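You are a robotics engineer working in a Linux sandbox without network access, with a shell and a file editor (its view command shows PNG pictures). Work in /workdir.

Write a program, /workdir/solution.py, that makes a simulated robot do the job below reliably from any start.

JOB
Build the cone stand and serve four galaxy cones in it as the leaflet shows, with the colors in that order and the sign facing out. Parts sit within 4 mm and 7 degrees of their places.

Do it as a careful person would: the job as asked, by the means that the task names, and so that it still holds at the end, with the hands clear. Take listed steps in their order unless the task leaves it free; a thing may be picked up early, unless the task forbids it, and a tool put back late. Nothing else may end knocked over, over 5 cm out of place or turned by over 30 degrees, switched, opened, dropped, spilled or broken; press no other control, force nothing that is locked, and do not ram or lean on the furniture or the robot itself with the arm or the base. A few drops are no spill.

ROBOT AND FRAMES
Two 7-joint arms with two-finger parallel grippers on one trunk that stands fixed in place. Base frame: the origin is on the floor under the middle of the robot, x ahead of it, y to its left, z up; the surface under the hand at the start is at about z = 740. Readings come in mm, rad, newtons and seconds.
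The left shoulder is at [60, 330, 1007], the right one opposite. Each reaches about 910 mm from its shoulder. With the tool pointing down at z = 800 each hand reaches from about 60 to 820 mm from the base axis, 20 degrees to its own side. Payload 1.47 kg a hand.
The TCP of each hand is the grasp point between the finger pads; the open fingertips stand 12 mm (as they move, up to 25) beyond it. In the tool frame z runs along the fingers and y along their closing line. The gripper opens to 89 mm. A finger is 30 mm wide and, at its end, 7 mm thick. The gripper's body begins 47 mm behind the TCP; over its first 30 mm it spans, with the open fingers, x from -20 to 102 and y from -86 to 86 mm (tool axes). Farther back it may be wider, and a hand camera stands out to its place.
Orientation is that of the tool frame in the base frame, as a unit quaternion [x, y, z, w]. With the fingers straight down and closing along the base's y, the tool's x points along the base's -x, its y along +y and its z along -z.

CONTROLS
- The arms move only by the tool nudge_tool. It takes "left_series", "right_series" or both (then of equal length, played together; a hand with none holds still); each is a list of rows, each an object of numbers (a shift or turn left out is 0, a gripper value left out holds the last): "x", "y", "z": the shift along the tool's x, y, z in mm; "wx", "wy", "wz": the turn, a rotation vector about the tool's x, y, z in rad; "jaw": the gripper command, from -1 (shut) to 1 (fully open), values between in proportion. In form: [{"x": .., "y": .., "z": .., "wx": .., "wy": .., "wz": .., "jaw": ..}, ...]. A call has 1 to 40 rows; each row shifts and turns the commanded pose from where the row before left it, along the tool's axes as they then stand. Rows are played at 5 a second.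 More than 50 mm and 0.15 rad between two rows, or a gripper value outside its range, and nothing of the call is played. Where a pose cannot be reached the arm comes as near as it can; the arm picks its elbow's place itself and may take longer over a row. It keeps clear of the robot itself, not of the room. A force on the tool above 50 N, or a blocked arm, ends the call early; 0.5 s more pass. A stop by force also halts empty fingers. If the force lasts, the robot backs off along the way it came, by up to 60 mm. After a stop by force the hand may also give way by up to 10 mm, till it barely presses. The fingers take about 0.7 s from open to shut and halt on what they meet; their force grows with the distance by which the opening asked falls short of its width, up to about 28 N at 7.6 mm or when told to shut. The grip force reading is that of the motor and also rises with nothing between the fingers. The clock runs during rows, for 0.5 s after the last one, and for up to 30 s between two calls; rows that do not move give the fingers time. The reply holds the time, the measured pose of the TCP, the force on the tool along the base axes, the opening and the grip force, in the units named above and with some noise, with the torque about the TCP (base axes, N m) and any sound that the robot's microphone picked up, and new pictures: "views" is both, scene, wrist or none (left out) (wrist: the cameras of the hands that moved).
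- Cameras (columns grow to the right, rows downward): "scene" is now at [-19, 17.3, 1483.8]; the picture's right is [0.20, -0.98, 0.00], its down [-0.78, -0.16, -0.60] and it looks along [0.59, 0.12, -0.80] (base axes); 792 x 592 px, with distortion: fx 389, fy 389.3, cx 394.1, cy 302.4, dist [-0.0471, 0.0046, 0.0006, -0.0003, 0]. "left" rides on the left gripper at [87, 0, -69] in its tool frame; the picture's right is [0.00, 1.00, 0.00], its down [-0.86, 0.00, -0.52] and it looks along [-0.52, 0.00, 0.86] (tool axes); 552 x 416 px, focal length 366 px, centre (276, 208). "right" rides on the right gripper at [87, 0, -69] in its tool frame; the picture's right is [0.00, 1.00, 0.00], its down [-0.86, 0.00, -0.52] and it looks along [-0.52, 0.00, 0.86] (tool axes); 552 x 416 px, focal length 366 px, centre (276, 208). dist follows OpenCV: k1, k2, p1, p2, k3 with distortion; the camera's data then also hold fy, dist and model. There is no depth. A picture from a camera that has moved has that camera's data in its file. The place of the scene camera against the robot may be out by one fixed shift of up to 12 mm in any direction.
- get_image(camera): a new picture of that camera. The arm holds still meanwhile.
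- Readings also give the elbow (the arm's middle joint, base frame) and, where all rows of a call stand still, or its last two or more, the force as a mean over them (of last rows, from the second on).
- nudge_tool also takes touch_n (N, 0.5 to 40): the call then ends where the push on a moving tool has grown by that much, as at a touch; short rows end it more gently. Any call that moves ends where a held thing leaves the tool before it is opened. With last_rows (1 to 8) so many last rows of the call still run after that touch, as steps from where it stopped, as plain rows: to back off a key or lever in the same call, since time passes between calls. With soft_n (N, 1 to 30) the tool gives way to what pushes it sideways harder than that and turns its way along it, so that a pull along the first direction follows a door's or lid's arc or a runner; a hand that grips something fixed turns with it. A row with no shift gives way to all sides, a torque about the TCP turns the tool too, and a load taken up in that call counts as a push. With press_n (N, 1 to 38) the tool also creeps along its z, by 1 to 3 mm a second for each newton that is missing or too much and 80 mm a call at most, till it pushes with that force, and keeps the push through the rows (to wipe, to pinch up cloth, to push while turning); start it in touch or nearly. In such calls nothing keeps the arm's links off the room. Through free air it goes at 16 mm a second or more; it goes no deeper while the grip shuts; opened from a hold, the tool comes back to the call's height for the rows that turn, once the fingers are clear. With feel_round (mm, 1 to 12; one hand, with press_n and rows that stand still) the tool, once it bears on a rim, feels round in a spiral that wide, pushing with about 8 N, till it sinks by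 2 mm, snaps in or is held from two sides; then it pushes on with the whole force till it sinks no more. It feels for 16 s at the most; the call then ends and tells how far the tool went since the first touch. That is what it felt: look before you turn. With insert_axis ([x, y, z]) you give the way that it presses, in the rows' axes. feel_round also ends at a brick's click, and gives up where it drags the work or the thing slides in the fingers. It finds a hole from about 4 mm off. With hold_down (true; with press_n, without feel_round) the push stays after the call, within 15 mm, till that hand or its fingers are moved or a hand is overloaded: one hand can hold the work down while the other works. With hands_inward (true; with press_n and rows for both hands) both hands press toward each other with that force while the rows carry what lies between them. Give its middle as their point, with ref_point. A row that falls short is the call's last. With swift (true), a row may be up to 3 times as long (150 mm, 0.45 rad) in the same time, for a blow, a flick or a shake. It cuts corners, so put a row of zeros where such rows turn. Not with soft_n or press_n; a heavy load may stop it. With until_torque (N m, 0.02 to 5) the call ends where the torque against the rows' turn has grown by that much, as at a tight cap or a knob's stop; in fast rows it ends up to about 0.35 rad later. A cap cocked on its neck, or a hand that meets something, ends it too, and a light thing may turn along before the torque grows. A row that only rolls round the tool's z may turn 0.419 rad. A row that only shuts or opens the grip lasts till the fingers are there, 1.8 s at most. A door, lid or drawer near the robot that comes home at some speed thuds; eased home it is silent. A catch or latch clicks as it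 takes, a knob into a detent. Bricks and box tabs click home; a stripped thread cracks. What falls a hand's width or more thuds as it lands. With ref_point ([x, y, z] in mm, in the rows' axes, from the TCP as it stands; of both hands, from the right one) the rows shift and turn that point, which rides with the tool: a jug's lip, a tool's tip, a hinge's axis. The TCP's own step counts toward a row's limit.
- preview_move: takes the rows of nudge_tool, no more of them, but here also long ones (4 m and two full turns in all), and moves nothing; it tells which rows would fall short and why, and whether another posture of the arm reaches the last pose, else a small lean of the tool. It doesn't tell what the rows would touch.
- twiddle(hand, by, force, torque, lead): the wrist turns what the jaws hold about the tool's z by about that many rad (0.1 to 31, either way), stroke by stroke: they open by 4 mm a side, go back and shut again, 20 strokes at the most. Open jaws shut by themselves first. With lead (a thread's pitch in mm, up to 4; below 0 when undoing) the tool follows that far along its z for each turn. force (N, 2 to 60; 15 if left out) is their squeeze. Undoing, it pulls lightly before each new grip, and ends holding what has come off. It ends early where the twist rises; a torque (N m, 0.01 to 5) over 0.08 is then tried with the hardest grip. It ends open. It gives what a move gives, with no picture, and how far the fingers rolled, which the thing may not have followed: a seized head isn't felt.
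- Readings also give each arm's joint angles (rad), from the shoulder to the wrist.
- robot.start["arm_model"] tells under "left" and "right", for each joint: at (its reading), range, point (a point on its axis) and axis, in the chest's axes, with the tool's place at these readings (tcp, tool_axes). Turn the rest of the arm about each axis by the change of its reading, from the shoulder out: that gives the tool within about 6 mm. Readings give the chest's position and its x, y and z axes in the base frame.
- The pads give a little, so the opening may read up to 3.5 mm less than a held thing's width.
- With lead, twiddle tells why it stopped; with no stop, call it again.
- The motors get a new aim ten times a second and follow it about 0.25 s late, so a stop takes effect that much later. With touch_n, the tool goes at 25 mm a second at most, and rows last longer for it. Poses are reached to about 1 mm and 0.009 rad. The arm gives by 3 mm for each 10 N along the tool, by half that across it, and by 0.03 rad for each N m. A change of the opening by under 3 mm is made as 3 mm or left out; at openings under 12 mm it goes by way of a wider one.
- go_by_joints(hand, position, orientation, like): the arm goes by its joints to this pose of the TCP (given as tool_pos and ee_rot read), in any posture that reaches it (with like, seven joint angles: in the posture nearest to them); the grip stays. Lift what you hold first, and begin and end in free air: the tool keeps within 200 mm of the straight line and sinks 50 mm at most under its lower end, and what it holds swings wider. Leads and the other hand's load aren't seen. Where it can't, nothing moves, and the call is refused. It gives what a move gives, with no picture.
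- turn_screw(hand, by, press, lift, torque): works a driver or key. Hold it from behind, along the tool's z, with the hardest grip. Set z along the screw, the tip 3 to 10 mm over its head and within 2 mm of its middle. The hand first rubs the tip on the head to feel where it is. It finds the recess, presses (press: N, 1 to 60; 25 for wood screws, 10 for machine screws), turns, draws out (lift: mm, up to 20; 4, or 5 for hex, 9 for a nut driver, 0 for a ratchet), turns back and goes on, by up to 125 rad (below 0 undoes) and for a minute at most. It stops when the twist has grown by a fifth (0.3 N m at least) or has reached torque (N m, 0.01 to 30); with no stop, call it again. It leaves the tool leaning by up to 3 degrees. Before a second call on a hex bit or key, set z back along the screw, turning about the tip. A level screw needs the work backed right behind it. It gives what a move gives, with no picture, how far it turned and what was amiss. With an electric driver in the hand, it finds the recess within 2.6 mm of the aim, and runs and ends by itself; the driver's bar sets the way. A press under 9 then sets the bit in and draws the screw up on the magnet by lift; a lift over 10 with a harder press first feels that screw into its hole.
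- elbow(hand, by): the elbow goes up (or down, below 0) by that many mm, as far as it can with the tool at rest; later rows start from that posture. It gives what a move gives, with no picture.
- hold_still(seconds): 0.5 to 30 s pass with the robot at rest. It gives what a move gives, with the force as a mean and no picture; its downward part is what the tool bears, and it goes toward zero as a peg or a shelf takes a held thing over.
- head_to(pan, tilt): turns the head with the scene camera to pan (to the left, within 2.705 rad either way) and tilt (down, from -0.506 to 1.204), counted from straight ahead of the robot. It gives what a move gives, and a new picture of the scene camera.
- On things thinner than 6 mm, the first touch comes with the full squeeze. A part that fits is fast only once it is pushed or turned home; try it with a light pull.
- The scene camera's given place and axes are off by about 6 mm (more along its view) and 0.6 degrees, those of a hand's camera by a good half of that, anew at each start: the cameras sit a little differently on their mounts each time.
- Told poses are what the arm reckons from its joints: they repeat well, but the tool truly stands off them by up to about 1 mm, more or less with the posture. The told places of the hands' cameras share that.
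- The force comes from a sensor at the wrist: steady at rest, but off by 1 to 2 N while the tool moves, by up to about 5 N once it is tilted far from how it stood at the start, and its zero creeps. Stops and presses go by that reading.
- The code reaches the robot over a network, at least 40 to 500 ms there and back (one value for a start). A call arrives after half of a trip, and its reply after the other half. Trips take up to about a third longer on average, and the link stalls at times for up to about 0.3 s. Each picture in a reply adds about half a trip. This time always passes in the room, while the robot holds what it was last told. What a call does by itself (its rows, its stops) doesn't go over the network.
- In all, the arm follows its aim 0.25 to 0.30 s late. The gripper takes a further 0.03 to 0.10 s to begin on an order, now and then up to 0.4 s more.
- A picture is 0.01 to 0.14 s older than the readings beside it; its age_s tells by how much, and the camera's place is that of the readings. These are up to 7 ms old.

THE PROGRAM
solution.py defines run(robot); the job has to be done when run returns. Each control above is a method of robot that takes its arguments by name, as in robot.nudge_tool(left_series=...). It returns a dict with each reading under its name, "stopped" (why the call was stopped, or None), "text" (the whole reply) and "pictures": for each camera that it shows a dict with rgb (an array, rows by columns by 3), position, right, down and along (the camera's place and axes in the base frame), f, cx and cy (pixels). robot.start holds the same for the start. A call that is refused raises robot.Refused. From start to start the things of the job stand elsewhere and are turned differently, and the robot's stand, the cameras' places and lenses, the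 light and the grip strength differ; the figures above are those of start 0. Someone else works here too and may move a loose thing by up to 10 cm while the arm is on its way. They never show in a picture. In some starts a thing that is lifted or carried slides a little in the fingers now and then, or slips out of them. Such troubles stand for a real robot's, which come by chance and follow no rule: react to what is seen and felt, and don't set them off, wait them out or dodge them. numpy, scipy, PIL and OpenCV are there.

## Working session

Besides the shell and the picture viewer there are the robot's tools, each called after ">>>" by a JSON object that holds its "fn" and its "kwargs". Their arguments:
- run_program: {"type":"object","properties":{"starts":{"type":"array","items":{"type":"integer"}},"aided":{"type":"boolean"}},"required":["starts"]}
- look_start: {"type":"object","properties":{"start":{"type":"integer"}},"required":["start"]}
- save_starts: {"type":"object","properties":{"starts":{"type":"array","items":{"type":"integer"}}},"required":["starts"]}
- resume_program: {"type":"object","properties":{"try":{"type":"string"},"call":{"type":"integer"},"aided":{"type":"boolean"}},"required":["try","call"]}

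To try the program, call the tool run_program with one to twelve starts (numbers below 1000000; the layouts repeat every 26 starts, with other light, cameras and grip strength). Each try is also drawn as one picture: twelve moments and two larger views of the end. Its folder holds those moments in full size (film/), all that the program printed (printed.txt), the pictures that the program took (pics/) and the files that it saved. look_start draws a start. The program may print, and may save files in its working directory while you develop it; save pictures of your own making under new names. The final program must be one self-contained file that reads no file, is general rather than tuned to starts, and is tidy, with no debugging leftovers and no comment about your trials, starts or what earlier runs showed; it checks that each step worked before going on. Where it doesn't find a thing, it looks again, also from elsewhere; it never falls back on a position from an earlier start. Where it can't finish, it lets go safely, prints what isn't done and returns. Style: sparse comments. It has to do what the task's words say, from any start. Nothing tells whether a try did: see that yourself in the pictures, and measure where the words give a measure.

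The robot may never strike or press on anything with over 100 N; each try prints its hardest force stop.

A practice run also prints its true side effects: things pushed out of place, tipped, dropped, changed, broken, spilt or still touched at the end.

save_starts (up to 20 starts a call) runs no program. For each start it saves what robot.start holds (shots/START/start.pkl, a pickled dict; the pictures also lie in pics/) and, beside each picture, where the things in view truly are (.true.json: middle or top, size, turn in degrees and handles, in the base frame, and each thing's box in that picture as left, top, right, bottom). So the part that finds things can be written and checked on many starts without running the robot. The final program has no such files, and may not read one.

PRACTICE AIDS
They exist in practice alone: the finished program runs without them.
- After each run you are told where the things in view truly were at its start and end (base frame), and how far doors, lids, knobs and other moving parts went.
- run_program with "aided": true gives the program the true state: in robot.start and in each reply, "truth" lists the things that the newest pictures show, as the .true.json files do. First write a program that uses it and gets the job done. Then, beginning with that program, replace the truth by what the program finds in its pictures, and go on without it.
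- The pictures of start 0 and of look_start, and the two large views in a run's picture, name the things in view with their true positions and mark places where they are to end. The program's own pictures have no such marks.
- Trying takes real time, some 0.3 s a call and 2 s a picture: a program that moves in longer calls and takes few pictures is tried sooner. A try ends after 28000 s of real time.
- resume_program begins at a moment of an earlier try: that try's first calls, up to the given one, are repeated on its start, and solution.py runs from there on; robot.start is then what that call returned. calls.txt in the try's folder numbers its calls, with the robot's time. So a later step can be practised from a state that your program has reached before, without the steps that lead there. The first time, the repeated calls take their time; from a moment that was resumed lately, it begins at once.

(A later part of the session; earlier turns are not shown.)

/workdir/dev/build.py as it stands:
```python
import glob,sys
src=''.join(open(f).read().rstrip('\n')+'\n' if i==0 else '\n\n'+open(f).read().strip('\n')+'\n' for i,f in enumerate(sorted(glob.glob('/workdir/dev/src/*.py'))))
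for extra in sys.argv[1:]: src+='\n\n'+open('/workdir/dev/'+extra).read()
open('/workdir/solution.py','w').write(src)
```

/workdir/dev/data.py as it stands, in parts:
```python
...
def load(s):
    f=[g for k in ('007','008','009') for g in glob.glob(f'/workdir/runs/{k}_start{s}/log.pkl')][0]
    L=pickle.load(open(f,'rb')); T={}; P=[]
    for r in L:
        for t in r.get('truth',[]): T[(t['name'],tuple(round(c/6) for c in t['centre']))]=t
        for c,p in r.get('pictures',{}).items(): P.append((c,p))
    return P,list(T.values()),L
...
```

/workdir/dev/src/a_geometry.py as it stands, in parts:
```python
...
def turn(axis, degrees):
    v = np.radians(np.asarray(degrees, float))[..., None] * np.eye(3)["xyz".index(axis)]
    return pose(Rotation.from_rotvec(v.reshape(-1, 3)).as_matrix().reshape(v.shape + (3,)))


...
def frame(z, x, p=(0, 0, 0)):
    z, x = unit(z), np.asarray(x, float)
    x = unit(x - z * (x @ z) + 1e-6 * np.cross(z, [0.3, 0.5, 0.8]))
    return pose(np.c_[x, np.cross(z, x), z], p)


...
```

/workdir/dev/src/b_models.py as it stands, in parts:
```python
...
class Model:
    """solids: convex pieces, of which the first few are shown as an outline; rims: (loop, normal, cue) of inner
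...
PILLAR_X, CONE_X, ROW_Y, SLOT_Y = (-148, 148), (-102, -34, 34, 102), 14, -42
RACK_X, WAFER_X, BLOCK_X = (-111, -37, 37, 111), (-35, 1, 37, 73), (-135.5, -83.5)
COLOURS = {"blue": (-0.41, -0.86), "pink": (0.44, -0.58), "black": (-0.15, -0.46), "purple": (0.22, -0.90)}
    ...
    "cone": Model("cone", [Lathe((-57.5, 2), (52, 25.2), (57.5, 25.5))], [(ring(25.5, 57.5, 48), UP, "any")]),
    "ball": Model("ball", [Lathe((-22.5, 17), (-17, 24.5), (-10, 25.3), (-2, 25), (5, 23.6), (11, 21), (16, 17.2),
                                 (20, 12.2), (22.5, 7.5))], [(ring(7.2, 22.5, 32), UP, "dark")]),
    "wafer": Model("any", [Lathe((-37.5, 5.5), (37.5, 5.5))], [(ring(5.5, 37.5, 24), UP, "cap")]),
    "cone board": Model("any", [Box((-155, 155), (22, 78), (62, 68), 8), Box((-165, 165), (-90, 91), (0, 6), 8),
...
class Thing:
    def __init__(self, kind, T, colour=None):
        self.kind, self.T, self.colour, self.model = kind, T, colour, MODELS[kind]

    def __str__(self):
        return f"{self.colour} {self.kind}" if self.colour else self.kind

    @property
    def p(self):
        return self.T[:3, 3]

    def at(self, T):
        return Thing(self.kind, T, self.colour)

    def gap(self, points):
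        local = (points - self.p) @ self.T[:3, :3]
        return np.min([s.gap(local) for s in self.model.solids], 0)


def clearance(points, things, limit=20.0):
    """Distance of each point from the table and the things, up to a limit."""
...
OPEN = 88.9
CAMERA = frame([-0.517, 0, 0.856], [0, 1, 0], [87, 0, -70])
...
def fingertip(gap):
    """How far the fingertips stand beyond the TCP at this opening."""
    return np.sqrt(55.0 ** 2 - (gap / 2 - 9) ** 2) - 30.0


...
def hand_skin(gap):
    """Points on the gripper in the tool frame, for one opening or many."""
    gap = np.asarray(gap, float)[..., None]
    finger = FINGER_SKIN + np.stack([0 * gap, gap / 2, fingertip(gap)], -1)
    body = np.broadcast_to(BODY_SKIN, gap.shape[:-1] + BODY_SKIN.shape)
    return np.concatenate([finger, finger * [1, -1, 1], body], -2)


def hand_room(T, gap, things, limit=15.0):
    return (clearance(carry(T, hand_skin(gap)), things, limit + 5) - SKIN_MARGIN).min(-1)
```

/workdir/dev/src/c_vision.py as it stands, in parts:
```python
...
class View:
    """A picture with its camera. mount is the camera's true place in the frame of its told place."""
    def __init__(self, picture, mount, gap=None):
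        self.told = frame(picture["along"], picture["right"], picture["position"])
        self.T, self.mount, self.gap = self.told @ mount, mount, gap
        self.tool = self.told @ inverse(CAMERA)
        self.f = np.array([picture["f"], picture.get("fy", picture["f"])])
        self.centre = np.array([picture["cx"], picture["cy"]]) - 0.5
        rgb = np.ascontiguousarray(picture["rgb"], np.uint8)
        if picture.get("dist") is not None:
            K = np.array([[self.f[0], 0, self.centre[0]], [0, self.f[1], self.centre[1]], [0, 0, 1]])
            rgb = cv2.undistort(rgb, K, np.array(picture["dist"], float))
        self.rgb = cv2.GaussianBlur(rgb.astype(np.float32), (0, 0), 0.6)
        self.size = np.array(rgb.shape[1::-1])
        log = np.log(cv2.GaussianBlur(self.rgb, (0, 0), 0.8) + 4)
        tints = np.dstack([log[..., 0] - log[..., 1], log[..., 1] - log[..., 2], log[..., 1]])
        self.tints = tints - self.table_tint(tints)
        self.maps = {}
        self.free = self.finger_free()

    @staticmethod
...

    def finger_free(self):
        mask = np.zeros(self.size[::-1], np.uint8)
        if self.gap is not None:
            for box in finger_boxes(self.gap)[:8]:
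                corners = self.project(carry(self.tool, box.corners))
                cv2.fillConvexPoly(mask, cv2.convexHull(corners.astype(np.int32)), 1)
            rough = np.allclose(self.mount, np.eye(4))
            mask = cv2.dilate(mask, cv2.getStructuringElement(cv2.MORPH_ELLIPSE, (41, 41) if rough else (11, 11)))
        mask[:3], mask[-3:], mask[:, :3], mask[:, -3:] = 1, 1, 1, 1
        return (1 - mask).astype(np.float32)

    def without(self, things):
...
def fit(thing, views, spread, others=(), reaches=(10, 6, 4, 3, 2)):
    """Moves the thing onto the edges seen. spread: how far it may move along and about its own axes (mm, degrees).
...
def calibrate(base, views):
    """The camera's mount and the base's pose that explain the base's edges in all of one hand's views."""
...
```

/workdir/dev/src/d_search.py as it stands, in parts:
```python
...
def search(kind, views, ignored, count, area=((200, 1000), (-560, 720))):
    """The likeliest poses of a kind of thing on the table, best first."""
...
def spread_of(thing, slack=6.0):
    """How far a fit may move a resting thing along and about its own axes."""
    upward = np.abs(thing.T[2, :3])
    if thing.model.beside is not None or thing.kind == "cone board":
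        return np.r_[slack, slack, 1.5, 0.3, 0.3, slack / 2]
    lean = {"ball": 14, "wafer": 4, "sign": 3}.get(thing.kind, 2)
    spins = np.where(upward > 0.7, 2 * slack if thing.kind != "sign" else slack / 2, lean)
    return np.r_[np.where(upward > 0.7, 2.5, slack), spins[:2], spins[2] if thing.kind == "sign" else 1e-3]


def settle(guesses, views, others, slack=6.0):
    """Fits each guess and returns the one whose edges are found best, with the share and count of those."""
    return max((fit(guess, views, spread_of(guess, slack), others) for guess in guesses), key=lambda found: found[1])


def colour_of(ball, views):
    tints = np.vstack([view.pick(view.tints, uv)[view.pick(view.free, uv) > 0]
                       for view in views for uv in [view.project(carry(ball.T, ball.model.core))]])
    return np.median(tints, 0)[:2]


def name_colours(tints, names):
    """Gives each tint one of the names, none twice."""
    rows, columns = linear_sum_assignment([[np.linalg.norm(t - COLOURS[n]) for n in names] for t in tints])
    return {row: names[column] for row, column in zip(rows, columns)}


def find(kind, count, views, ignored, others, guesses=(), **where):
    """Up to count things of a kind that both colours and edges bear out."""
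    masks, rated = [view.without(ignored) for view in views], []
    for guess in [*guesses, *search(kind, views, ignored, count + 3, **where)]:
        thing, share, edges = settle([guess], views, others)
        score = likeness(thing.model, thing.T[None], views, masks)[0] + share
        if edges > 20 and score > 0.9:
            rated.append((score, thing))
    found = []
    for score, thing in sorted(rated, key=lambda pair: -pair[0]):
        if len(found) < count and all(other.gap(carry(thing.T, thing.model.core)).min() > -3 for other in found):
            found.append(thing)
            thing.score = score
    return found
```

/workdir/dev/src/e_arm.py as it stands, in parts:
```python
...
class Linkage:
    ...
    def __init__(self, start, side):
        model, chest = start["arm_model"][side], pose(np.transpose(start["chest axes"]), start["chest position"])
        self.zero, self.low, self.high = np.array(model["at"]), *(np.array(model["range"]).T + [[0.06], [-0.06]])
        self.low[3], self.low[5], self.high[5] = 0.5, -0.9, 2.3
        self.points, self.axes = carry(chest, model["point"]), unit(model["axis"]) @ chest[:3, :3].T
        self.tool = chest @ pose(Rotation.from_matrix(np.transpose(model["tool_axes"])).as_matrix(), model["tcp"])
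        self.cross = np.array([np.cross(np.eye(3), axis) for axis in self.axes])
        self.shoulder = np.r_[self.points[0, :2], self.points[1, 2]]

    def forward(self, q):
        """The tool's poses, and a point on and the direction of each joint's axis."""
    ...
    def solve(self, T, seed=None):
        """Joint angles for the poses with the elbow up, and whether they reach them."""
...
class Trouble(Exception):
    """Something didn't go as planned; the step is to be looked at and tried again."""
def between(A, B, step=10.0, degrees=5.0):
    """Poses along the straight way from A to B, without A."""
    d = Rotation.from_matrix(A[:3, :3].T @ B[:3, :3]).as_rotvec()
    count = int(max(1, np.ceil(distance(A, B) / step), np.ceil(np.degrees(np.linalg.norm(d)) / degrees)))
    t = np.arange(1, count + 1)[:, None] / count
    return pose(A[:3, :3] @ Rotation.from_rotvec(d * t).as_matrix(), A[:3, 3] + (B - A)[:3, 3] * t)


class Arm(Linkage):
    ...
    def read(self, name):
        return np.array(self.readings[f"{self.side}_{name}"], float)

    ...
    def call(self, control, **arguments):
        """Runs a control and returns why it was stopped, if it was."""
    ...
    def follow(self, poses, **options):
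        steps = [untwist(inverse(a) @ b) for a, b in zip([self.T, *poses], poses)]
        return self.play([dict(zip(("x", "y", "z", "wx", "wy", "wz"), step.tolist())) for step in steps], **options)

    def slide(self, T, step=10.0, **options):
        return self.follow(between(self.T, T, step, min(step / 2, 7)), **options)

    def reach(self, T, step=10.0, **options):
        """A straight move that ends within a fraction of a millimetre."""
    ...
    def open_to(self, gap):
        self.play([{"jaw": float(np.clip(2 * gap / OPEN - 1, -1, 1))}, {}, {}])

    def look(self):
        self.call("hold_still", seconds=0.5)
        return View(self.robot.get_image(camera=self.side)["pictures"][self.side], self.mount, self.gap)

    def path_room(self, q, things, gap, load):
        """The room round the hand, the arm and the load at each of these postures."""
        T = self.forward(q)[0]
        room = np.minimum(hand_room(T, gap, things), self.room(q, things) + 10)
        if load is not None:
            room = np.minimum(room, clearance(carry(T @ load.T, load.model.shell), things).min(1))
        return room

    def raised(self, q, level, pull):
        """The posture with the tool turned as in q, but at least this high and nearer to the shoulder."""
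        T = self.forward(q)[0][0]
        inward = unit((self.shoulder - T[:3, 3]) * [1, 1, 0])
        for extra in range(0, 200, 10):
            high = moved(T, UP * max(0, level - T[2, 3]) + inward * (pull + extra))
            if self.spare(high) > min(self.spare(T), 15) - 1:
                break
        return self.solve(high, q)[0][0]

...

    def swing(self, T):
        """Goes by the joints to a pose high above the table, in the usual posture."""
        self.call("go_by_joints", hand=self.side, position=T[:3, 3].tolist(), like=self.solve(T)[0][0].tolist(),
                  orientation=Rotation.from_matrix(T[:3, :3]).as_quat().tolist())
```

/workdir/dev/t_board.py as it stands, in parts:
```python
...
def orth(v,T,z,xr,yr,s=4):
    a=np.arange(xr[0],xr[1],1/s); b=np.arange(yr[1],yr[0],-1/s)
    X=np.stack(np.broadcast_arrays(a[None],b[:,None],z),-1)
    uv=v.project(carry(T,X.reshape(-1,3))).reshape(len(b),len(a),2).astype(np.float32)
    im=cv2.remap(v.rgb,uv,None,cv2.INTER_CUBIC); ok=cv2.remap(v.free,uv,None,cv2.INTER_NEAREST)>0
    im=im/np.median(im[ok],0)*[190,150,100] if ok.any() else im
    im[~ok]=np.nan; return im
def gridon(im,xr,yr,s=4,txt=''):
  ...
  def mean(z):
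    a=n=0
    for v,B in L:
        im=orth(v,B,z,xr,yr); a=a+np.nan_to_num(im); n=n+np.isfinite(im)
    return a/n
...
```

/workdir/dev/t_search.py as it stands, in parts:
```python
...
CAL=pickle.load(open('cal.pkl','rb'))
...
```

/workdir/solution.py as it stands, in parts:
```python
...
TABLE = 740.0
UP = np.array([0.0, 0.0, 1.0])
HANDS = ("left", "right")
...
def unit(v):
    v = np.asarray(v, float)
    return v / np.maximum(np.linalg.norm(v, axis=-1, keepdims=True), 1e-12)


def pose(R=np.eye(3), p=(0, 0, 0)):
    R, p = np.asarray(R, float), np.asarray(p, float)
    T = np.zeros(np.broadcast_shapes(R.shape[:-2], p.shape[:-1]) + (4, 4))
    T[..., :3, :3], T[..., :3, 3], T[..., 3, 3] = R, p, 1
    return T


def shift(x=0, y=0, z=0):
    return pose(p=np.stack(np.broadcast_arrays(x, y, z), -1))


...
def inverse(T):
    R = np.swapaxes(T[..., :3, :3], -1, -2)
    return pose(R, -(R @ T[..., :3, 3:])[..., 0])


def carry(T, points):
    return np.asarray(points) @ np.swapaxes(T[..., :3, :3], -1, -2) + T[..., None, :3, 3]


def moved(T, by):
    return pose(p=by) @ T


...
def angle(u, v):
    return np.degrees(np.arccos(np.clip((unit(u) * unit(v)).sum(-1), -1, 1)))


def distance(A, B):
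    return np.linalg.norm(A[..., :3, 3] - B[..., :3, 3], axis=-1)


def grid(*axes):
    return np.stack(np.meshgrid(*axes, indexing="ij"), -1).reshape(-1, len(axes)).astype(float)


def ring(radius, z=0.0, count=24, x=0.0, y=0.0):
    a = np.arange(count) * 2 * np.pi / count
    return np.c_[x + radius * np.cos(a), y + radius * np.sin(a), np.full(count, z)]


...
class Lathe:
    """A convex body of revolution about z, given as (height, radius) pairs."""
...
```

View /workdir/view/b.png

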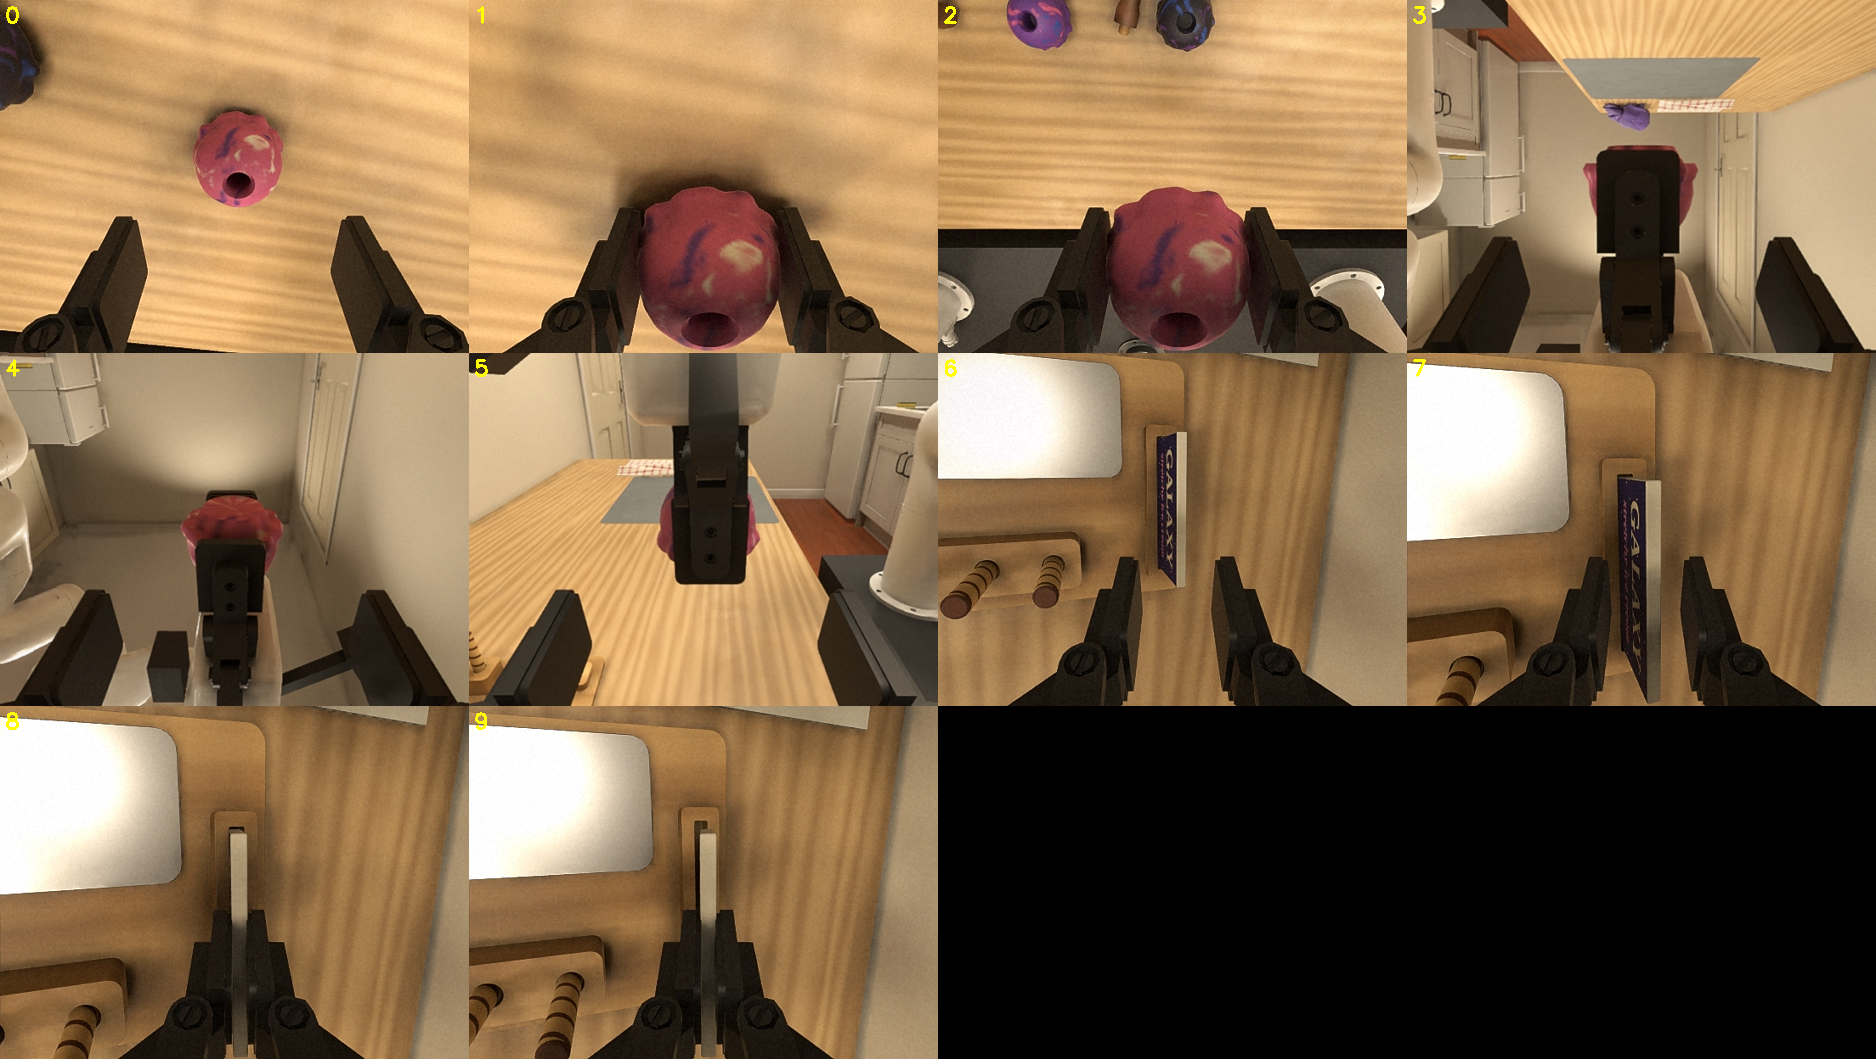

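```bash
cd /workdir/dev; cat > t_ball.py <<'E'
from t_board import *
L=pickle.load(open('/workdir/runs/010_start17/log.pkl','rb'))
P=[p for r in L for c,p in r.get('pictures',{}).items() if c!='scene']
ims=[]
for i in (3,4,5):
    v=View(P[i],CAL[17,'left'][0]); v.rgb=v.rgb**0.7
    T=frame([0,1,0],[1,0,0],[400,-59,997])@turn('x',180)
    ims.append(gridon(orth(v,T,0,(-40,40),(-35,35),8)*0.8,(-40,40),(-35,35),8))
cv2.imwrite('../view/a.png',np.hstack(ims))
E
python3 t_ball.py
```

```text
(no output)
```

View /workdir/view/a.png

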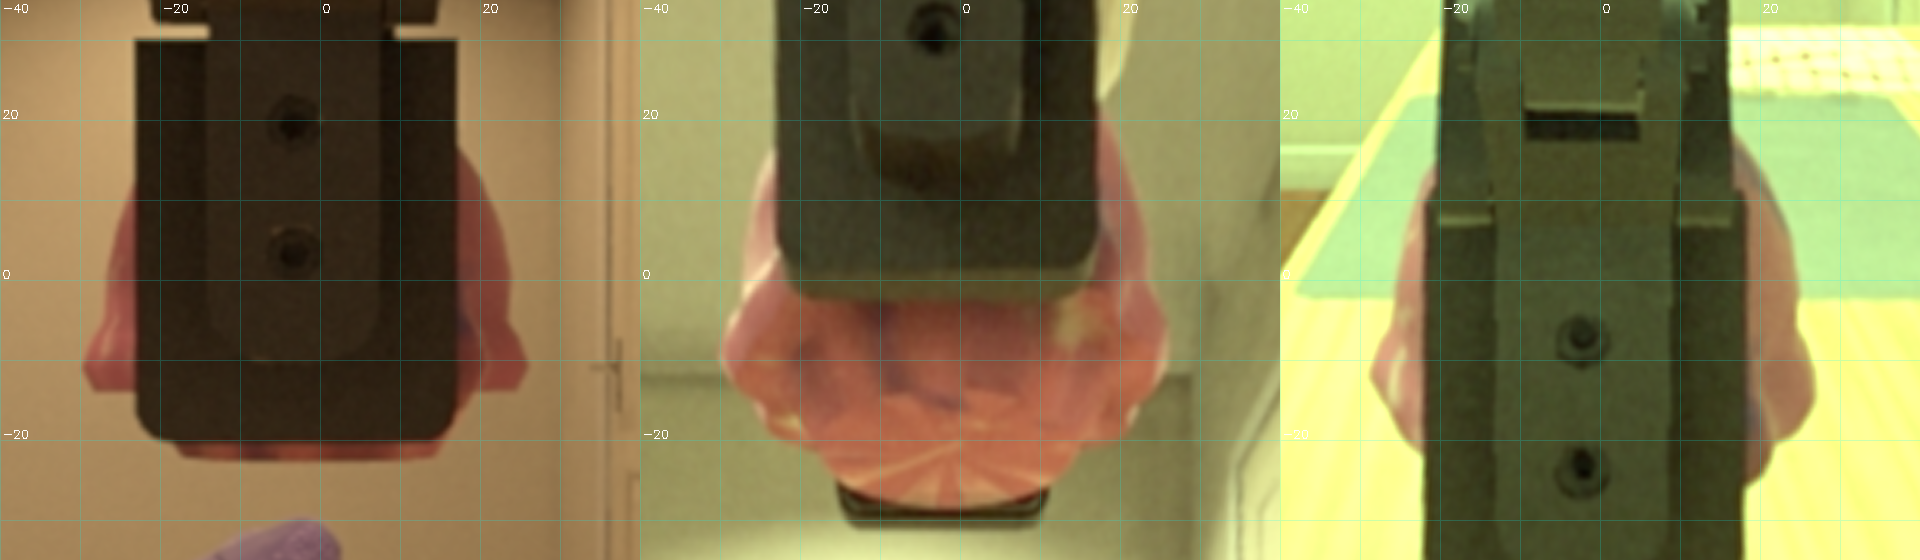

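```bash
cd /workdir/dev
python3 - <<'E'
p='/workdir/dev/src/b_models.py'; s=open(p).read()
a=s.index('    "ball": Model'); b=s.index('    "wafer": Model')
s=s[:a]+'''    "ball": Model("ball", [Lathe((-22.5, 16), (-13.5, 25.8), (-11, 26.5), (-3, 25.3), (3, 24.3), (10, 21.7), (16, 17.5),
                                 (20, 12.5), (22.5, 7.5))], [(ring(7.2, 22.5, 32), UP, "dark")]),
'''+s[b:]
s=s.replace('''    def at(self, T):''','''    @property
    def axis(self):
        return self.T[:3, 2]

    def at(self, T):''')
open(p,'w').write(s)
p='/workdir/dev/src/d_search.py'; s=open(p).read()
s=s.replace('''lean = {"ball": 14, "wafer": 4, "sign": 3}.get(thing.kind, 2)''','''lean = {"ball": 14, "cone": 5, "wafer": 4, "sign": 3}.get(thing.kind, 2)''')
s=s.replace('np.where(upward > 0.7, 2.5, slack)','np.where(upward > 0.7, min(slack, 4), slack)')
s=s.replace('count + 3, **where','2 * count + 5, **where')
open(p,'w').write(s)
p='/workdir/dev/src/e_arm.py'; s=open(p).read()
s=s.replace('self.low[3], self.low[5], self.high[5] = 0.5, -0.9, 2.3','self.low[3], self.low[5], self.high[5], self.high[6] = 0.5, -0.9, 2.3, 2.6')
a=s.index('    def raised(self'); b=s.index('    def swing(self')
s=s[:a]+'''    def raised(self, q, level, pull, gap, load):
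        """The posture with the tool turned as in q, but with hand and load above a level and nearer to the shoulder."""
        T = self.forward(q)[0][0]
        points = hand_skin(gap) if load is None else np.vstack([hand_skin(gap), carry(load.T, load.model.shell)])
        rise, inward = max(0, level - carry(T, points)[:, 2].min()), unit((self.shoulder - T[:3, 3]) * [1, 1, 0])
        for extra in range(0, 200, 10):
            high = moved(T, UP * rise + inward * (pull + extra))
            if self.spare(high) > min(self.spare(T), 15) - 1:
                break
        return self.solve(high, q)[0][0]

    def route(self, start, goal, things, gap, load):
        """Postures along a clear way from one posture to another, or None."""
        for level, pull in [(855, 0), (900, 0), (900, 70), (970, 0), (970, 90), (1040, 0), (1040, 120), (0, 0)]:
            corners = [start, *[self.raised(q, level, pull, gap, load) for q in (start, goal)], goal]
            path = np.vstack([start] + [np.linspace(a, b, 2 + int(np.abs(b - a) @ [30, 30, 24, 24, 12, 12, 6]))[1:]
                                        for a, b in zip(corners, corners[1:])])
            room, T = self.path_room(path, things, gap, load), self.forward(path)[0]
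            needed = np.minimum(room[0] + distance(T, T[0]) / 10, room[-1] + distance(T, T[-1]) / 10) - 2
            if (room >= np.minimum(needed, 14)).all():
                return path
        return None

    def travel(self, T, things):
        """Takes the hand to a pose by a clear way."""
        goal, reached = self.solve(T)
        path = self.route(self.q, goal[0], things, self.gap, self.load) if reached[0] else None
        if path is None:
            raise Trouble(f"no clear way for the {self.side} hand")
        poses = self.forward(path)[0]
        poses, rows = [*(poses @ inverse(poses[0]) @ self.T)[1:-1], T], [self.T]
        for here, after in zip(poses, [*poses[1:], None]):
            if after is None or len(between(rows[-1], after, 36, 7.5)) > 1:
                rows.extend(between(rows[-1], here, 36, 7.5))
        stopped = self.follow(rows[1:])
        if stopped:
            raise Trouble(f"the {self.side} hand was stopped: {stopped}")
        sag = self.balls(goal)[0][0, -3, 2] - self.balls(self.q)[0][0, -3, 2]
        if sag > 25:
            self.call("elbow", hand=self.side, by=float(sag))
        if distance(self.T, T) > 3:
            self.reach(T)

'''+s[b:]
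open(p,'w').write(s)
E
cat > src/f_grips.py <<'E'


# ---------------------------------------------------------------- grips

STAND_OFF = 70.0


class Grips:
    """The ways to hold a kind of thing: the tool's pose in the thing's frame, the width held and a cost.
    spins are the turns that leave the thing as it is; play is how much wider the fingers open to take it."""

    def __init__(self, kind, contacts, pitches, depths, best_pitch, play, spins):
        thing, rows = Thing(kind, np.eye(4)), []
        skin = np.vstack([solid.skin(2.0) for solid in thing.model.solids])
        sides = (0, 180) if spins == 360 else (0,)
        for (x, z, fuss), pitch, depth, side in itertools.product(contacts, pitches, depths, sides):
            tip = turn("z", side) @ shift(x, 0, z) @ turn("y", -pitch) @ turn("x", 180) @ shift(z=depth)
            points = carry(inverse(tip), skin)
            width = 2 * np.abs(points[(np.abs(points[:, 0]) < 15) & (np.abs(points[:, 2] + 20) < 18.5), 1]).max()
            T = tip @ shift(z=-fingertip(width))
            if thing.gap(carry(T, hand_skin(width + 5))).min() > 0:
                rows.append((T, width, fuss + abs(pitch - best_pitch) / 30 + (depths[0] - depth) / 3))
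        self.T, self.width, self.cost = map(np.array, zip(*rows))
        self.play, self.spins = play, turn("z", np.arange(0, 360, spins))


GRIPS = {
    "sign": Grips("sign", [(0, 15, 0), (-26, 15, 1), (26, 15, 1)], range(-60, 61, 15), (9,), 0, 36, 360),
    "pillar": Grips("pillar", [(0, 27, 0)], range(-60, 91, 15), (11, 6), 30, 20, 15),
    "rail": Grips("rail", [(0, 0, 0)], range(-30, 31, 15), (9,), 0, 16, 180),
    "cone": Grips("cone", [(0, 53, 0), (0, 25, 2), (0, 0, 3), (0, -25, 4)], range(-165, 166, 15), (11, 6), 45, 12, 10),
    "ball": Grips("ball", [(0, -11, 0)], range(-60, 61, 10), (7,), 20, 16, 15),
    "wafer": Grips("wafer", [(0, 25, 0)], range(-60, 91, 15), (10, 5), 30, 18, 15),
}


def takings(kind):
    """The turns under which a grip can be taken, with their costs: a pillar has two ends, and the sign tips in
    its holder."""
    spins = GRIPS[kind].spins
    if kind == "pillar":
        spins = np.concatenate([spins, turn("x", 180) @ spins])
    if kind == "sign":
        leans = np.arange(-18, 19, 2)
        return shift(z=-22) @ turn("x", leans) @ shift(z=22), np.abs(leans) / 2
    return spins, np.zeros(len(spins))


def awkwardness(arm, poses, widths, play, things, rise=0.0):
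    """A cost for having the hand at each pose, coming or going along its fingers, and holding its width at that
    rise above it. Infinite where that can't be done."""
    T, widths = poses.reshape(-1, 4, 4), np.broadcast_to(widths, poses.shape[:-2]).ravel()
    spare = np.minimum(arm.spare(T), arm.spare(moved(T, UP * rise)))
    room = np.where((spare > 0) & (T[:, 2, 2] < 0.1), 10.0, 0.0)
    checks = [(play, 0, 0, []), (play, 0, 0, things), (0, 0, 0, things), (play, 25, 0, things), (play, 60, 0, things)]
    for wider, back, up, near in checks + [(0, 0, up, things) for up in np.arange(rise, 10, -35)]:
        live = room > 1
        if live.any():
            at = moved(T[live], UP * up) @ shift(z=-back)
            room[live] = np.minimum(room[live], hand_room(at, widths[live] + wider, near, 10) + back / 20)
    cost, live = np.full(len(T), np.inf), room > 1
    if live.any():
        q, reached = arm.solve(T[live])
        links = arm.room(q, things)
        cost[live] = np.where(reached & (links > 0), (10 - room[live]) ** 2 / 14 + np.maximum(15 - links, 0) / 8
                              + 6 / (2 + spare[live] / 4) + 0.12 * (q[:, [2, 4, 6]] ** 2).sum(1), np.inf)
    return cost.reshape(poses.shape[:-2])


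def way_out(arm, T, part, width, things):
    """Poses that take a gripped part from where it rests up into free air, or None."""
    upright = angle(part.axis, UP) < 20 or (part.kind == "pillar" and angle(part.axis, -UP) < 20)
    if upright:
        height = {"cone": 75, "wafer": 35, "sign": 20}.get(part.kind, 12)
        firsts = [part.axis * np.sign(part.axis[2]) * height]
    else:
        firsts = [UP * 12] + [d for length in (15, 30, 50) for d in ring(length, 4, 12)]
    inward = unit((arm.shoulder - T[:3, 3]) * [1, 1, 0])
    points = carry(part.T, part.model.shell)
    least = np.minimum(clearance(points, things), 3) - 1.2
    for first, second in itertools.product(firsts, (UP * 50, UP * 50 + inward * 15, UP * 45 + inward * 40)):
        offsets = np.vstack([np.linspace(0 * first, first, 8)[1:], np.linspace(first, first + second, 14)[1:]])
        poses = moved(T, offsets)
        if (arm.spare(poses).min() > -1 and (clearance(points + offsets[7 * upright:, None], things) > least).all()
                and hand_room(poses, width, things).min() > 0.5):
            return poses[[6, -1]]
    return None


def viewpoints(arm, target, things, reach, count, tilts=(0, 20, 40), taken=()):
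    """Tool poses from which the camera sees a thing well, as unlike each other as may be."""
    ways = grid(np.arange(0, 360, 45), tilts, np.arange(0, 360, 45))
    cameras = (pose(p=target.p) @ turn("z", ways[:, 0]) @ turn("y", -ways[:, 1]) @ turn("x", 180)
               @ turn("z", ways[:, 2]) @ shift(0, 0.08 * reach, -reach))
    T = cameras @ inverse(CAMERA)
    cost = awkwardness(arm, T, OPEN, 0, things) + ways[:, 1] / 40
    points, others = carry(target.T, target.model.core[:16]), [thing for thing in things if thing is not target]
    good = np.flatnonzero(cost < 4)
    if not len(good):
        return []
    T, eyes = T[good], cameras[good, :3, 3]
    rays = points[:, None] + unit(eyes[:, None] - points)[:, :, None] * np.arange(12, 150, 5.0)[:, None]
    cost, chosen = cost[good] + 8 * (clearance(rays, others, 2.0) < 0).any(2).mean(1), list(taken)
    for _ in range(count):
        unlike = [np.minimum(angle(T[:, :3, 0], other[:3, 0]) / 35, 2.5) * (target.kind == "base")
                  + np.minimum(angle((other @ CAMERA)[:3, 3] - target.p, eyes - target.p), 35) / 10 for other in chosen]
        chosen.append(T[(cost - np.min(unlike or [0], 0)).argmin()])
    return chosen[len(taken):]
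E
cat > src/g_job.py <<'E'


# ---------------------------------------------------------------- the table

def pointing(x, y, z, azimuth=0, tilt=0):
    """The tool pointing down, or tilted outward, with its camera toward the azimuth."""
    return shift(x, y, z) @ turn("z", azimuth) @ turn("y", -tilt) @ turn("x", 180)


def looking_down(x, y, azimuth):
    return shift(x, y, TABLE + 430) @ turn("z", azimuth - 90) @ turn("x", 180) @ inverse(CAMERA)


PARKED = {"left": pointing(260, 640, 1100, 60), "right": pointing(260, -640, 1100, -60)}
SWEEP = {"left": [(380, 540, 15), (580, 660, 15), (800, 620, 10), (800, 430, 0), (620, 400, 0), (640, 170, 0),
                  (380, 250, 0)],
         "right": [(400, -330, 0), (600, -340, 0), (810, -300, 0), (780, -130, 10), (610, -50, 15), (380, -40, 15)]}
COUNTS = {"ball": 4, "cone": 4, "pillar": 2}


class Table:
    """What is known of the things on the table, and the looking that keeps it true."""

    def __init__(self, robot):
        readings = dict(robot.start)
        self.robot, self.arms = robot, [Arm(robot, side, readings) for side in HANDS]
        self.things, self.order = [], []

    def all(self, *kinds):
        return [thing for thing in self.things if thing.kind in kinds]

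    def the(self, kind):
        return self.all(kind)[0]

    def but(self, *things):
        return [thing for thing in self.things if not any(thing is other for other in things)]

    def use(self, arm):
        """Takes the other hand out of the way."""
        for other in self.arms:
            if other is not arm and distance(other.T, PARKED[other.side]) > 20:
                other.travel(PARKED[other.side], self.things)
        return arm

    def look_from(self, arm, poses):
        self.use(arm).open_to(OPEN)
        views = []
        for T in poses:
            arm.travel(T, self.things)
            views.append(arm.look())
        return views

    def survey(self):
        for arm in self.arms:
            arm.swing(PARKED[arm.side])
        scene = View(self.robot.get_image(camera="scene")["pictures"]["scene"], np.eye(4))
        seen = {arm: self.look_from(arm, [looking_down(*spot) for spot in SWEEP[arm.side]]) for arm in self.arms}
        views = sum(seen.values(), [])
        self.things = search("leaflet", [scene] + views, [], 1, area=((600, 1000), (-300, 500)))
        base = search("base", views, self.things, 1)[0]
        base = settle([base, base.at(base.T @ turn("z", 180))], views, self.things)[0]
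        self.things.append(base)
        for arm in self.arms[::-1]:
            seen[arm] += self.look_from(arm, viewpoints(arm, base, self.things, 340, 4, (10, 25, 40)))
            found = calibrate(base, seen[arm])
            if found is None:
                raise Trouble(f"the {arm.side} camera could not be checked against the base")
            arm.mount, base.T = found
            for view in seen[arm]:
                view.remount(arm.mount)
        self.recognise(sum(seen.values(), []))

    def add(self, guesses, views, slack=6.0):
        thing, share, _ = settle(guesses, views, self.all("leaflet", "topping board"), slack)
        if share < 0.4:
            raise Trouble(f"the {thing} was not found")
        self.things.append(thing)
        return thing

    def recognise(self, views):
        flip = turn("z", 180)
        leaflet = self.the("leaflet")
        leaflet.T = settle([leaflet], views, [])[0].T
        rail = search("rail", views, self.things, 1)[0]
        rail = self.add([rail.at(rail.T @ shift(x)) for x in (0, -68, 68)], views)
        under = frame(UP, rail.T[:3, 0], [*rail.p[:2], TABLE])
        self.add([Thing("cone board", T @ shift(y=52)) for T in (under, under @ flip)], views, 3)
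        board = search("topping board", views, [leaflet], 1)[0]
        board = self.add([board, board.at(board.T @ shift(-20, 40) @ flip @ shift(20, -40))], views)
        self.add([Thing("sign", board.T @ shift(146, -15, 32) @ turn("z", -90))], views, 1)
        for x in WAFER_X:
            self.add([Thing("wafer", board.T @ shift(x, -48, 43.5))], views, 1)
        for kind, count in COUNTS.items():
            self.things += self.seek(kind, count, views)
        balls = self.all("ball")
        for i, name in name_colours([colour_of(ball, views) for ball in balls], list(COLOURS)).items():
            balls[i].colour = name
        self.order = list(COLOURS)

    def seek(self, kind, count, views, **where):
        """Things of a kind that the views show and that aren't known yet."""
        ignored = self.all("leaflet", kind, *{"ball": ["sign"], "cone": ["ball"],
                                              "pillar": ["base", "rail", "sign", "wafer", "ball", "cone"]}[kind])
        rack = self.the("cone board").T
        guesses = [Thing("cone", rack @ shift(x, 50, 63)) for x in RACK_X if kind == "cone"]
        return find(kind, count, views, ignored, self.things, guesses, **where)

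    def renew(self, thing, views, slack=3.0, hiding=()):
        """Corrects a thing's pose from the views. Tells whether they bear it out."""
        found, share, count = fit(thing, views, spread_of(thing, slack), self.but(thing) + list(hiding), (14, 9, 6, 4, 3, 2))
        note("renew", thing, found, share, count)
        if share < 0.5 or count < 25:
            return False
        thing.T = found.T
        return True


# ---------------------------------------------------------------- the job

# Per kind: how far above its seat a part begins to enter, and how far above it it may be let go.
ENTRY = {"sign": 12, "pillar": 9, "rail": 9, "cone": 92, "ball": 9, "wafer": 28}
LET_GO = {"sign": 0, "pillar": 0, "rail": 0, "cone": 4, "ball": 8, "wafer": 2}
HOVER = 22.0


class Job(Table):
    def seat(self, kind, slot):
        """The pose in which a part is to end."""
        if kind in ("ball", "wafer"):
            below = self.seated["cone" if kind == "ball" else "ball", slot]
            return below.T @ shift(z=71 if kind == "ball" else 32)
        x, y, z = {"sign": (0, SLOT_Y, 23), "pillar": (PILLAR_X[slot % 2], ROW_Y, 42), "rail": (0, ROW_Y, 79),
                   "cone": (CONE_X[slot], ROW_Y, 51.5)}[kind]
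        return self.the("base").T @ shift(x, y, z)

    def pick_costs(self, arm, part):
        grips, (turns, fuss) = GRIPS[part.kind], takings(part.kind)
        poses = part.T @ turns @ grips.T[:, None]
        return awkwardness(arm, poses, grips.width[:, None], grips.play, self.but(part)) + fuss + grips.cost[:, None]

    def put_costs(self, arm, part, goal, holds, widths, rise):
        poses = goal @ GRIPS[part.kind].spins @ holds[:, None]
        return awkwardness(arm, poses, widths[:, None], 10, self.but(part), rise)

    def seat_costs(self, arm, part, seat, wanted):
        grips, cost = GRIPS[part.kind], np.full(len(wanted), np.inf)
        if wanted.any():
            cost[wanted] = self.put_costs(arm, part, seat @ shift(z=LET_GO[part.kind]), grips.T[wanted],
                                          grips.width[wanted], ENTRY[part.kind] + HOVER).min(1)
        return cost

    def best_taking(self, part, costs):
        """The cheapest (cost, arm, grip, turn) by which the part can also be lifted out."""
        grips, turns = GRIPS[part.kind], takings(part.kind)[0]
        ranked = sorted(((cost[tuple(at)], n, *at) for n, cost in enumerate(costs) for at in np.argwhere(cost < np.inf)))
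        for cost, n, grip, spin in ranked[:25]:
            arm, held = self.arms[n], part.at(part.T @ turns[spin])
            T = held.T @ grips.T[grip]
            if (arm.solve(T @ shift(z=-STAND_OFF))[1][0]
                    and way_out(arm, T, held, grips.width[grip], self.but(part)) is not None):
                return cost, arm, grip, turns[spin]
        return None

    def plan(self, part, seat):
        picks = [self.pick_costs(arm, part) for arm in self.arms]
        return self.best_taking(part, [cost + self.seat_costs(arm, part, seat, cost.min(1) < np.inf)[:, None]
                                       for arm, cost in zip(self.arms, picks)])

    def take(self, part, arm, grip, spin):
        grips = GRIPS[part.kind]
        hold, width = spin @ grips.T[grip], grips.width[grip]
        self.use(arm).open_to(width + grips.play)
        arm.travel(part.T @ hold @ shift(z=-STAND_OFF), self.things)
        if not self.renew(part, [arm.look()]):
            raise Trouble(f"the {part} is no longer where it was")
        T, held = part.T @ hold, part.at(part.T @ spin)
        way = way_out(arm, T, held, width, self.but(part))
        if way is None:
            raise Trouble(f"the {part} can't be lifted that way")
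        arm.slide(T @ shift(z=-STAND_OFF + 10))
        arm.reach(T, 5, touch_n=7)
        arm.open_to(0)
        note("gripped", part, arm.gap, width)
        if abs(arm.gap - width) > 5:
            raise Trouble(f"the grip on the {part} failed")
        arm.load = held.at(inverse(arm.T) @ held.T)
        self.things.remove(part)
        for T in way:
            stopped = arm.slide(T, 5, touch_n=20)
            if stopped:
                raise Trouble(f"lifting the {part}: {stopped}")

    def weigh_up(self, arm, view):
        """Measures how the load sits in the fingers."""
        load = arm.load.at(view.tool @ arm.load.T)
        along = np.abs(arm.load.T[1, :3])
        spread = np.r_[np.where(along > 0.7, 0.7, 1.5), np.where(along > 0.7, 3, 1)]
        found, share, count = fit(load, [view], spread, (), (14, 9, 6, 4, 3, 2))
        note("weigh", load, found, share, count)
        if share > 0.5:
            arm.load.T = inverse(view.tool) @ found.T

    def tool_for(self, arm, goal):
        """The tool's pose that puts the load at the goal with the least turn from the present one."""
        now = arm.T @ arm.load.T
        if len(GRIPS[arm.load.kind].spins) > 2:
            goal = frame(goal[:3, 2], now[:3, 0], goal[:3, 3])
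        elif goal[:3, 0] @ now[:3, 0] < 0 and arm.load.kind == "rail":
            goal = goal @ turn("z", 180)
        return goal @ inverse(arm.load.T)

    def put(self, arm, part, slot):
        kind = part.kind
        seat, rise = self.seat(kind, slot), ENTRY[kind] + HOVER
        hold = inverse(arm.load.T)
        cost = self.put_costs(arm, part, seat @ shift(z=LET_GO[kind]), hold[None], np.array([arm.gap]), rise)[0]
        arm.travel(seat @ shift(z=rise) @ GRIPS[kind].spins[cost.argmin()] @ hold, self.things)
        view = arm.look()
        self.weigh_up(arm, view)
        below = {"ball": "cone", "wafer": "ball"}.get(kind)
        self.renew(self.seated[below, slot] if below else self.the("base"), [view], 2, [arm.load.at(arm.T @ arm.load.T)])
        seat = self.seat(kind, slot)
        T = self.tool_for(arm, seat)
        up = seat[:3, 2]
        arm.reach(moved(T, up * (ENTRY[kind] + 8)))
        for dx, dy, _ in np.vstack([ring(0, 0, 1), ring(1, 0, 6), ring(2.2, 0, 10)]):
            aim = moved(T, [dx, dy, 0])
            arm.reach(moved(aim, up * (ENTRY[kind] + 3)), 3)
            if kind == "cone":
                arm.slide(moved(aim, up * 22), 5, touch_n=5)
            stopped = arm.slide(moved(aim, up * (LET_GO[kind] / 2 - 1.5)), 1.2, touch_n=5)
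            left = (arm.T[:3, 3] - T[:3, 3]) @ up
            note("insert", kind, (dx, dy), left, stopped, arm.read("force"))
            if left < LET_GO[kind] + 3:
                break
            arm.slide(moved(arm.T, up * (ENTRY[kind] + 3 - left)), 3)
        else:
            raise Trouble(f"the {part} doesn't go in")
        arm.open_to(arm.gap + 10)
        part.T, arm.load = self.tool_for(arm, seat) @ arm.load.T, None
        self.things.append(part)
        self.seated[kind, slot] = part
        arm.slide(arm.T @ shift(z=-25), 5)
        arm.slide(arm.T @ shift(z=25 - STAND_OFF))
        self.renew(part, [arm.look()])

    def run(self):
        self.seated = {}
        self.survey()
        for kind in GRIPS:
            for slot in range(len(self.all(kind))):
                loose = [part for part in self.all(kind) if part not in self.seated.values()
                         and (kind != "ball" or part.colour == self.order[slot])]
                plans = [(plan, part) for part in loose for plan in [self.plan(part, self.seat(kind, slot))] if plan]
                (cost, arm, grip, spin), part = min(plans, key=lambda pair: pair[0][0])
                note("plan", part, slot, cost, arm.side, grip)
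                self.take(part, arm, grip, spin)
                self.put(arm, part, slot)
        self.use(None)


def note(*what):
    pass


def run(robot):
    Job(robot).run()
E
python3 - <<'E'
p='/workdir/dev/src/c_vision.py'; s=open(p).read()
s=s.replace('''        self.T, self.mount, self.gap = self.told @ mount, mount, gap
        self.tool = self.told @ inverse(CAMERA)
''','''        self.tool, self.gap = self.told @ inverse(CAMERA), gap
''')
s=s.replace('''        self.free = self.finger_free()
''','''        self.remount(mount)
''')
s=s.replace('''    def finger_free(self):
        mask =''','''    def remount(self, mount):
        """Sets the camera's place, and the mask of where the fingers don't cover the picture."""
        self.T = self.told @ mount
        mask =''').replace('np.allclose(self.mount, np.eye(4))','np.allclose(mount, np.eye(4))').replace('        return (1 - mask).astype(np.float32)\n','        self.free = (1 - mask).astype(np.float32)\n')
open(p,'w').write(s)
E
cat > h.py <<'E'
import pickle,traceback,time as _time
class Rec:
    def __init__(s,r): s.r=r; s.start=r.start; s.Refused=r.Refused; s.log=[]; s.n=0; s.t=0
    def __getattr__(s,n):
        def f(**k):
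            x=getattr(s.r,n)(**k); s.n+=1
            y={a:b for a,b in x.items() if a!='text'}; y['call']=(n,k); y['n']=s.n
            if x.get('pictures'):
                y['pictures']={c:{**p,'rgb':cv2.imencode('.jpg',p['rgb'],[1,96])[1]} for c,p in x['pictures'].items()}
                s.npic+=1
            s.log.append(y); s.t=x.get('clock',s.t); return x
        return f
    npic=0
_R=None;_J=None;_OUT=open('notes.txt','w');_EV=[]
def _f(x):
    if isinstance(x,Thing): return f'{x}@{x.p.round(1).tolist()}^{x.T[:2,2].round(3).tolist()}'
    if isinstance(x,(float,np.floating)): return f'{x:.2f}'
    if isinstance(x,(np.ndarray,tuple)): return str(np.round(x,1).tolist())
    return str(x)
def _true(t):
    nm={'cone':'waffle','ball':f'{t.colour} ice','base':'stand base'}.get(t.kind,t.kind)
    for r in _R.log[::-1]:
        if r.get('truth'):
            c=[x for x in r['truth'] if nm in x['name']]
            if not c: return ''
            x=min(c,key=lambda x:np.linalg.norm(t.p-x['centre']))
            return f" err{(t.p-x['centre']).round(1).tolist()} tilt{angle(t.axis,UP):.1f}/{x['tilt']}"
    return ''
def note(*w):
    s=f'[{_R.n} p{_R.npic-1} {_R.t:.0f}s] '
    if w[0] in('renew','weigh'):
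        d=w[2].p-w[1].p; s+=f'{w[0]} {w[1]} {w[2].p.round(1).tolist()} d{d.round(1).tolist()} {angle(w[1].axis,w[2].axis):.1f}deg sh{w[3]:.2f} n{w[4]}'+_true(w[2])
        _EV.append((w[0],_R.npic-1,w[1].kind,w[1].T.copy(),w[2].T.copy(),[(t.kind,t.T.copy(),t.colour) for t in _J.things if t is not w[1]]))
    else: s+=' '.join(map(_f,w))
    _OUT.write(s+'\n'); _OUT.flush()
def run(robot):
    global _R,_J
    _R=Rec(robot); _J=Job(_R); t0=_time.process_time()
    rec=_J.recognise
    def recognise(v):
        try: rec(v)
        finally:
            pickle.dump([(t.kind,t.T,t.colour) for t in _J.things],open('world.pkl','wb'))
            _OUT.write(''.join(f'   {_f(t)}\n' for t in _J.things))
    _J.recognise=recognise
    try: _J.run()
    except Exception: print(traceback.format_exc()[-600:]); _OUT.write(traceback.format_exc())
    finally:
        pickle.dump({'log':_R.log,'mounts':{a.side:a.mount for a in _J.arms},'ev':_EV},open('log.pkl','wb'))
        _OUT.write(f'cpu {_time.process_time()-t0:.0f}\n'); _OUT.flush()
E
python3 build.py h.py
```

```text
(no output)
```

>>> {"fn": "run_program", "kwargs": {"starts": [7], "aided": true}}

```text
start 7: the program ran to its end; ended at 178 s after 82 calls; force stops 0; side effects: none; picture: runs/011_start7/film.png
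truly, at the start (base frame, mm): cone stand base middle [445.0, 74.0, 749.0], turned -22.0 degrees; galaxy sign middle [797.0, -215.0, 772.0], turned -90.0 degrees; stand pillar middle [628.0, -178.0, 791.0], turned -155.0 degrees; stand pillar middle [741.0, -155.0, 791.0], turned -152.0 degrees; holed rail middle [651.0, 371.0, 764.0], turned 0.0 degrees; waffle cone middle [529.0, 524.0, 754.0], turned -99.0 degrees; blue ice cream ball middle [725.0, -314.0, 762.0], turned 174.0 degrees; wafer roll middle [616.0, -248.0, 783.0], turned -90.0 degrees; waffle cone middle [488.0, 271.0, 754.0], turned 3.0 degrees; pink ice cream ball middle [678.0, 96.0, 762.0], turned 35.0 degrees; wafer roll middle [652.0, -248.0, 783.0], turned -90.0 degrees; waffle cone middle [615.0, 267.0, 754.0], turned -102.0 degrees; black ice cream ball middle [892.0, -273.0, 762.0], turned 37.0 degrees; wafer roll middle [688.0, -248.0, 783.0], turned -90.0 degrees; waffle cone middle [454.0, 464.0, 762.0], turned -116.0 degrees; purple ice cream ball middle [541.0, -187.0, 771.0], turned 170.0 degrees
truly, at the end (base frame, mm): cone stand base middle [445.0, 74.0, 749.0], turned -22.0 degrees; galaxy sign middle [797.0, -215.0, 772.0], turned -90.0 degrees; stand pillar middle [628.0, -178.0, 791.0], turned -155.0 degrees; stand pillar middle [741.0, -155.0, 791.0], turned -152.0 degrees; holed rail middle [651.0, 371.0, 764.0], turned 0.0 degrees; waffle cone middle [529.0, 524.0, 754.0], turned -99.0 degrees; blue ice cream ball middle [725.0, -314.0, 762.0], turned 174.0 degrees; wafer roll middle [616.0, -248.0, 783.0], turned -90.0 degrees; waffle cone middle [488.0, 271.0, 754.0], turned 3.0 degrees; pink ice cream ball middle [678.0, 96.0, 762.0], turned 35.0 degrees; wafer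 roll middle [652.0, -248.0, 783.0], turned -90.0 degrees; waffle cone middle [615.0, 267.0, 754.0], turned -102.0 degrees; black ice cream ball middle [892.0, -273.0, 762.0], turned 37.0 degrees; wafer roll middle [688.0, -248.0, 783.0], turned -90.0 degrees; waffle cone middle [454.0, 464.0, 762.0], turned -116.0 degrees; purple ice cream ball middle [541.0, -187.0, 771.0], turned 170.0 degrees
Traceback (most recent call last):
  File "solution.py", line 1283, in run
    try: _J.run()
         ~~~~~~^^
  File "solution.py", line 1225, in run
    self.take(part, arm, grip, spin)
    ~~~~~~~~~^^^^^^^^^^^^^^^^^^^^^^^
  File "solution.py", line 1147, in take
    raise Trouble(f"the {part} can't be lifted that way")
<run_path>.Trouble: the sign can't be lifted that way
```

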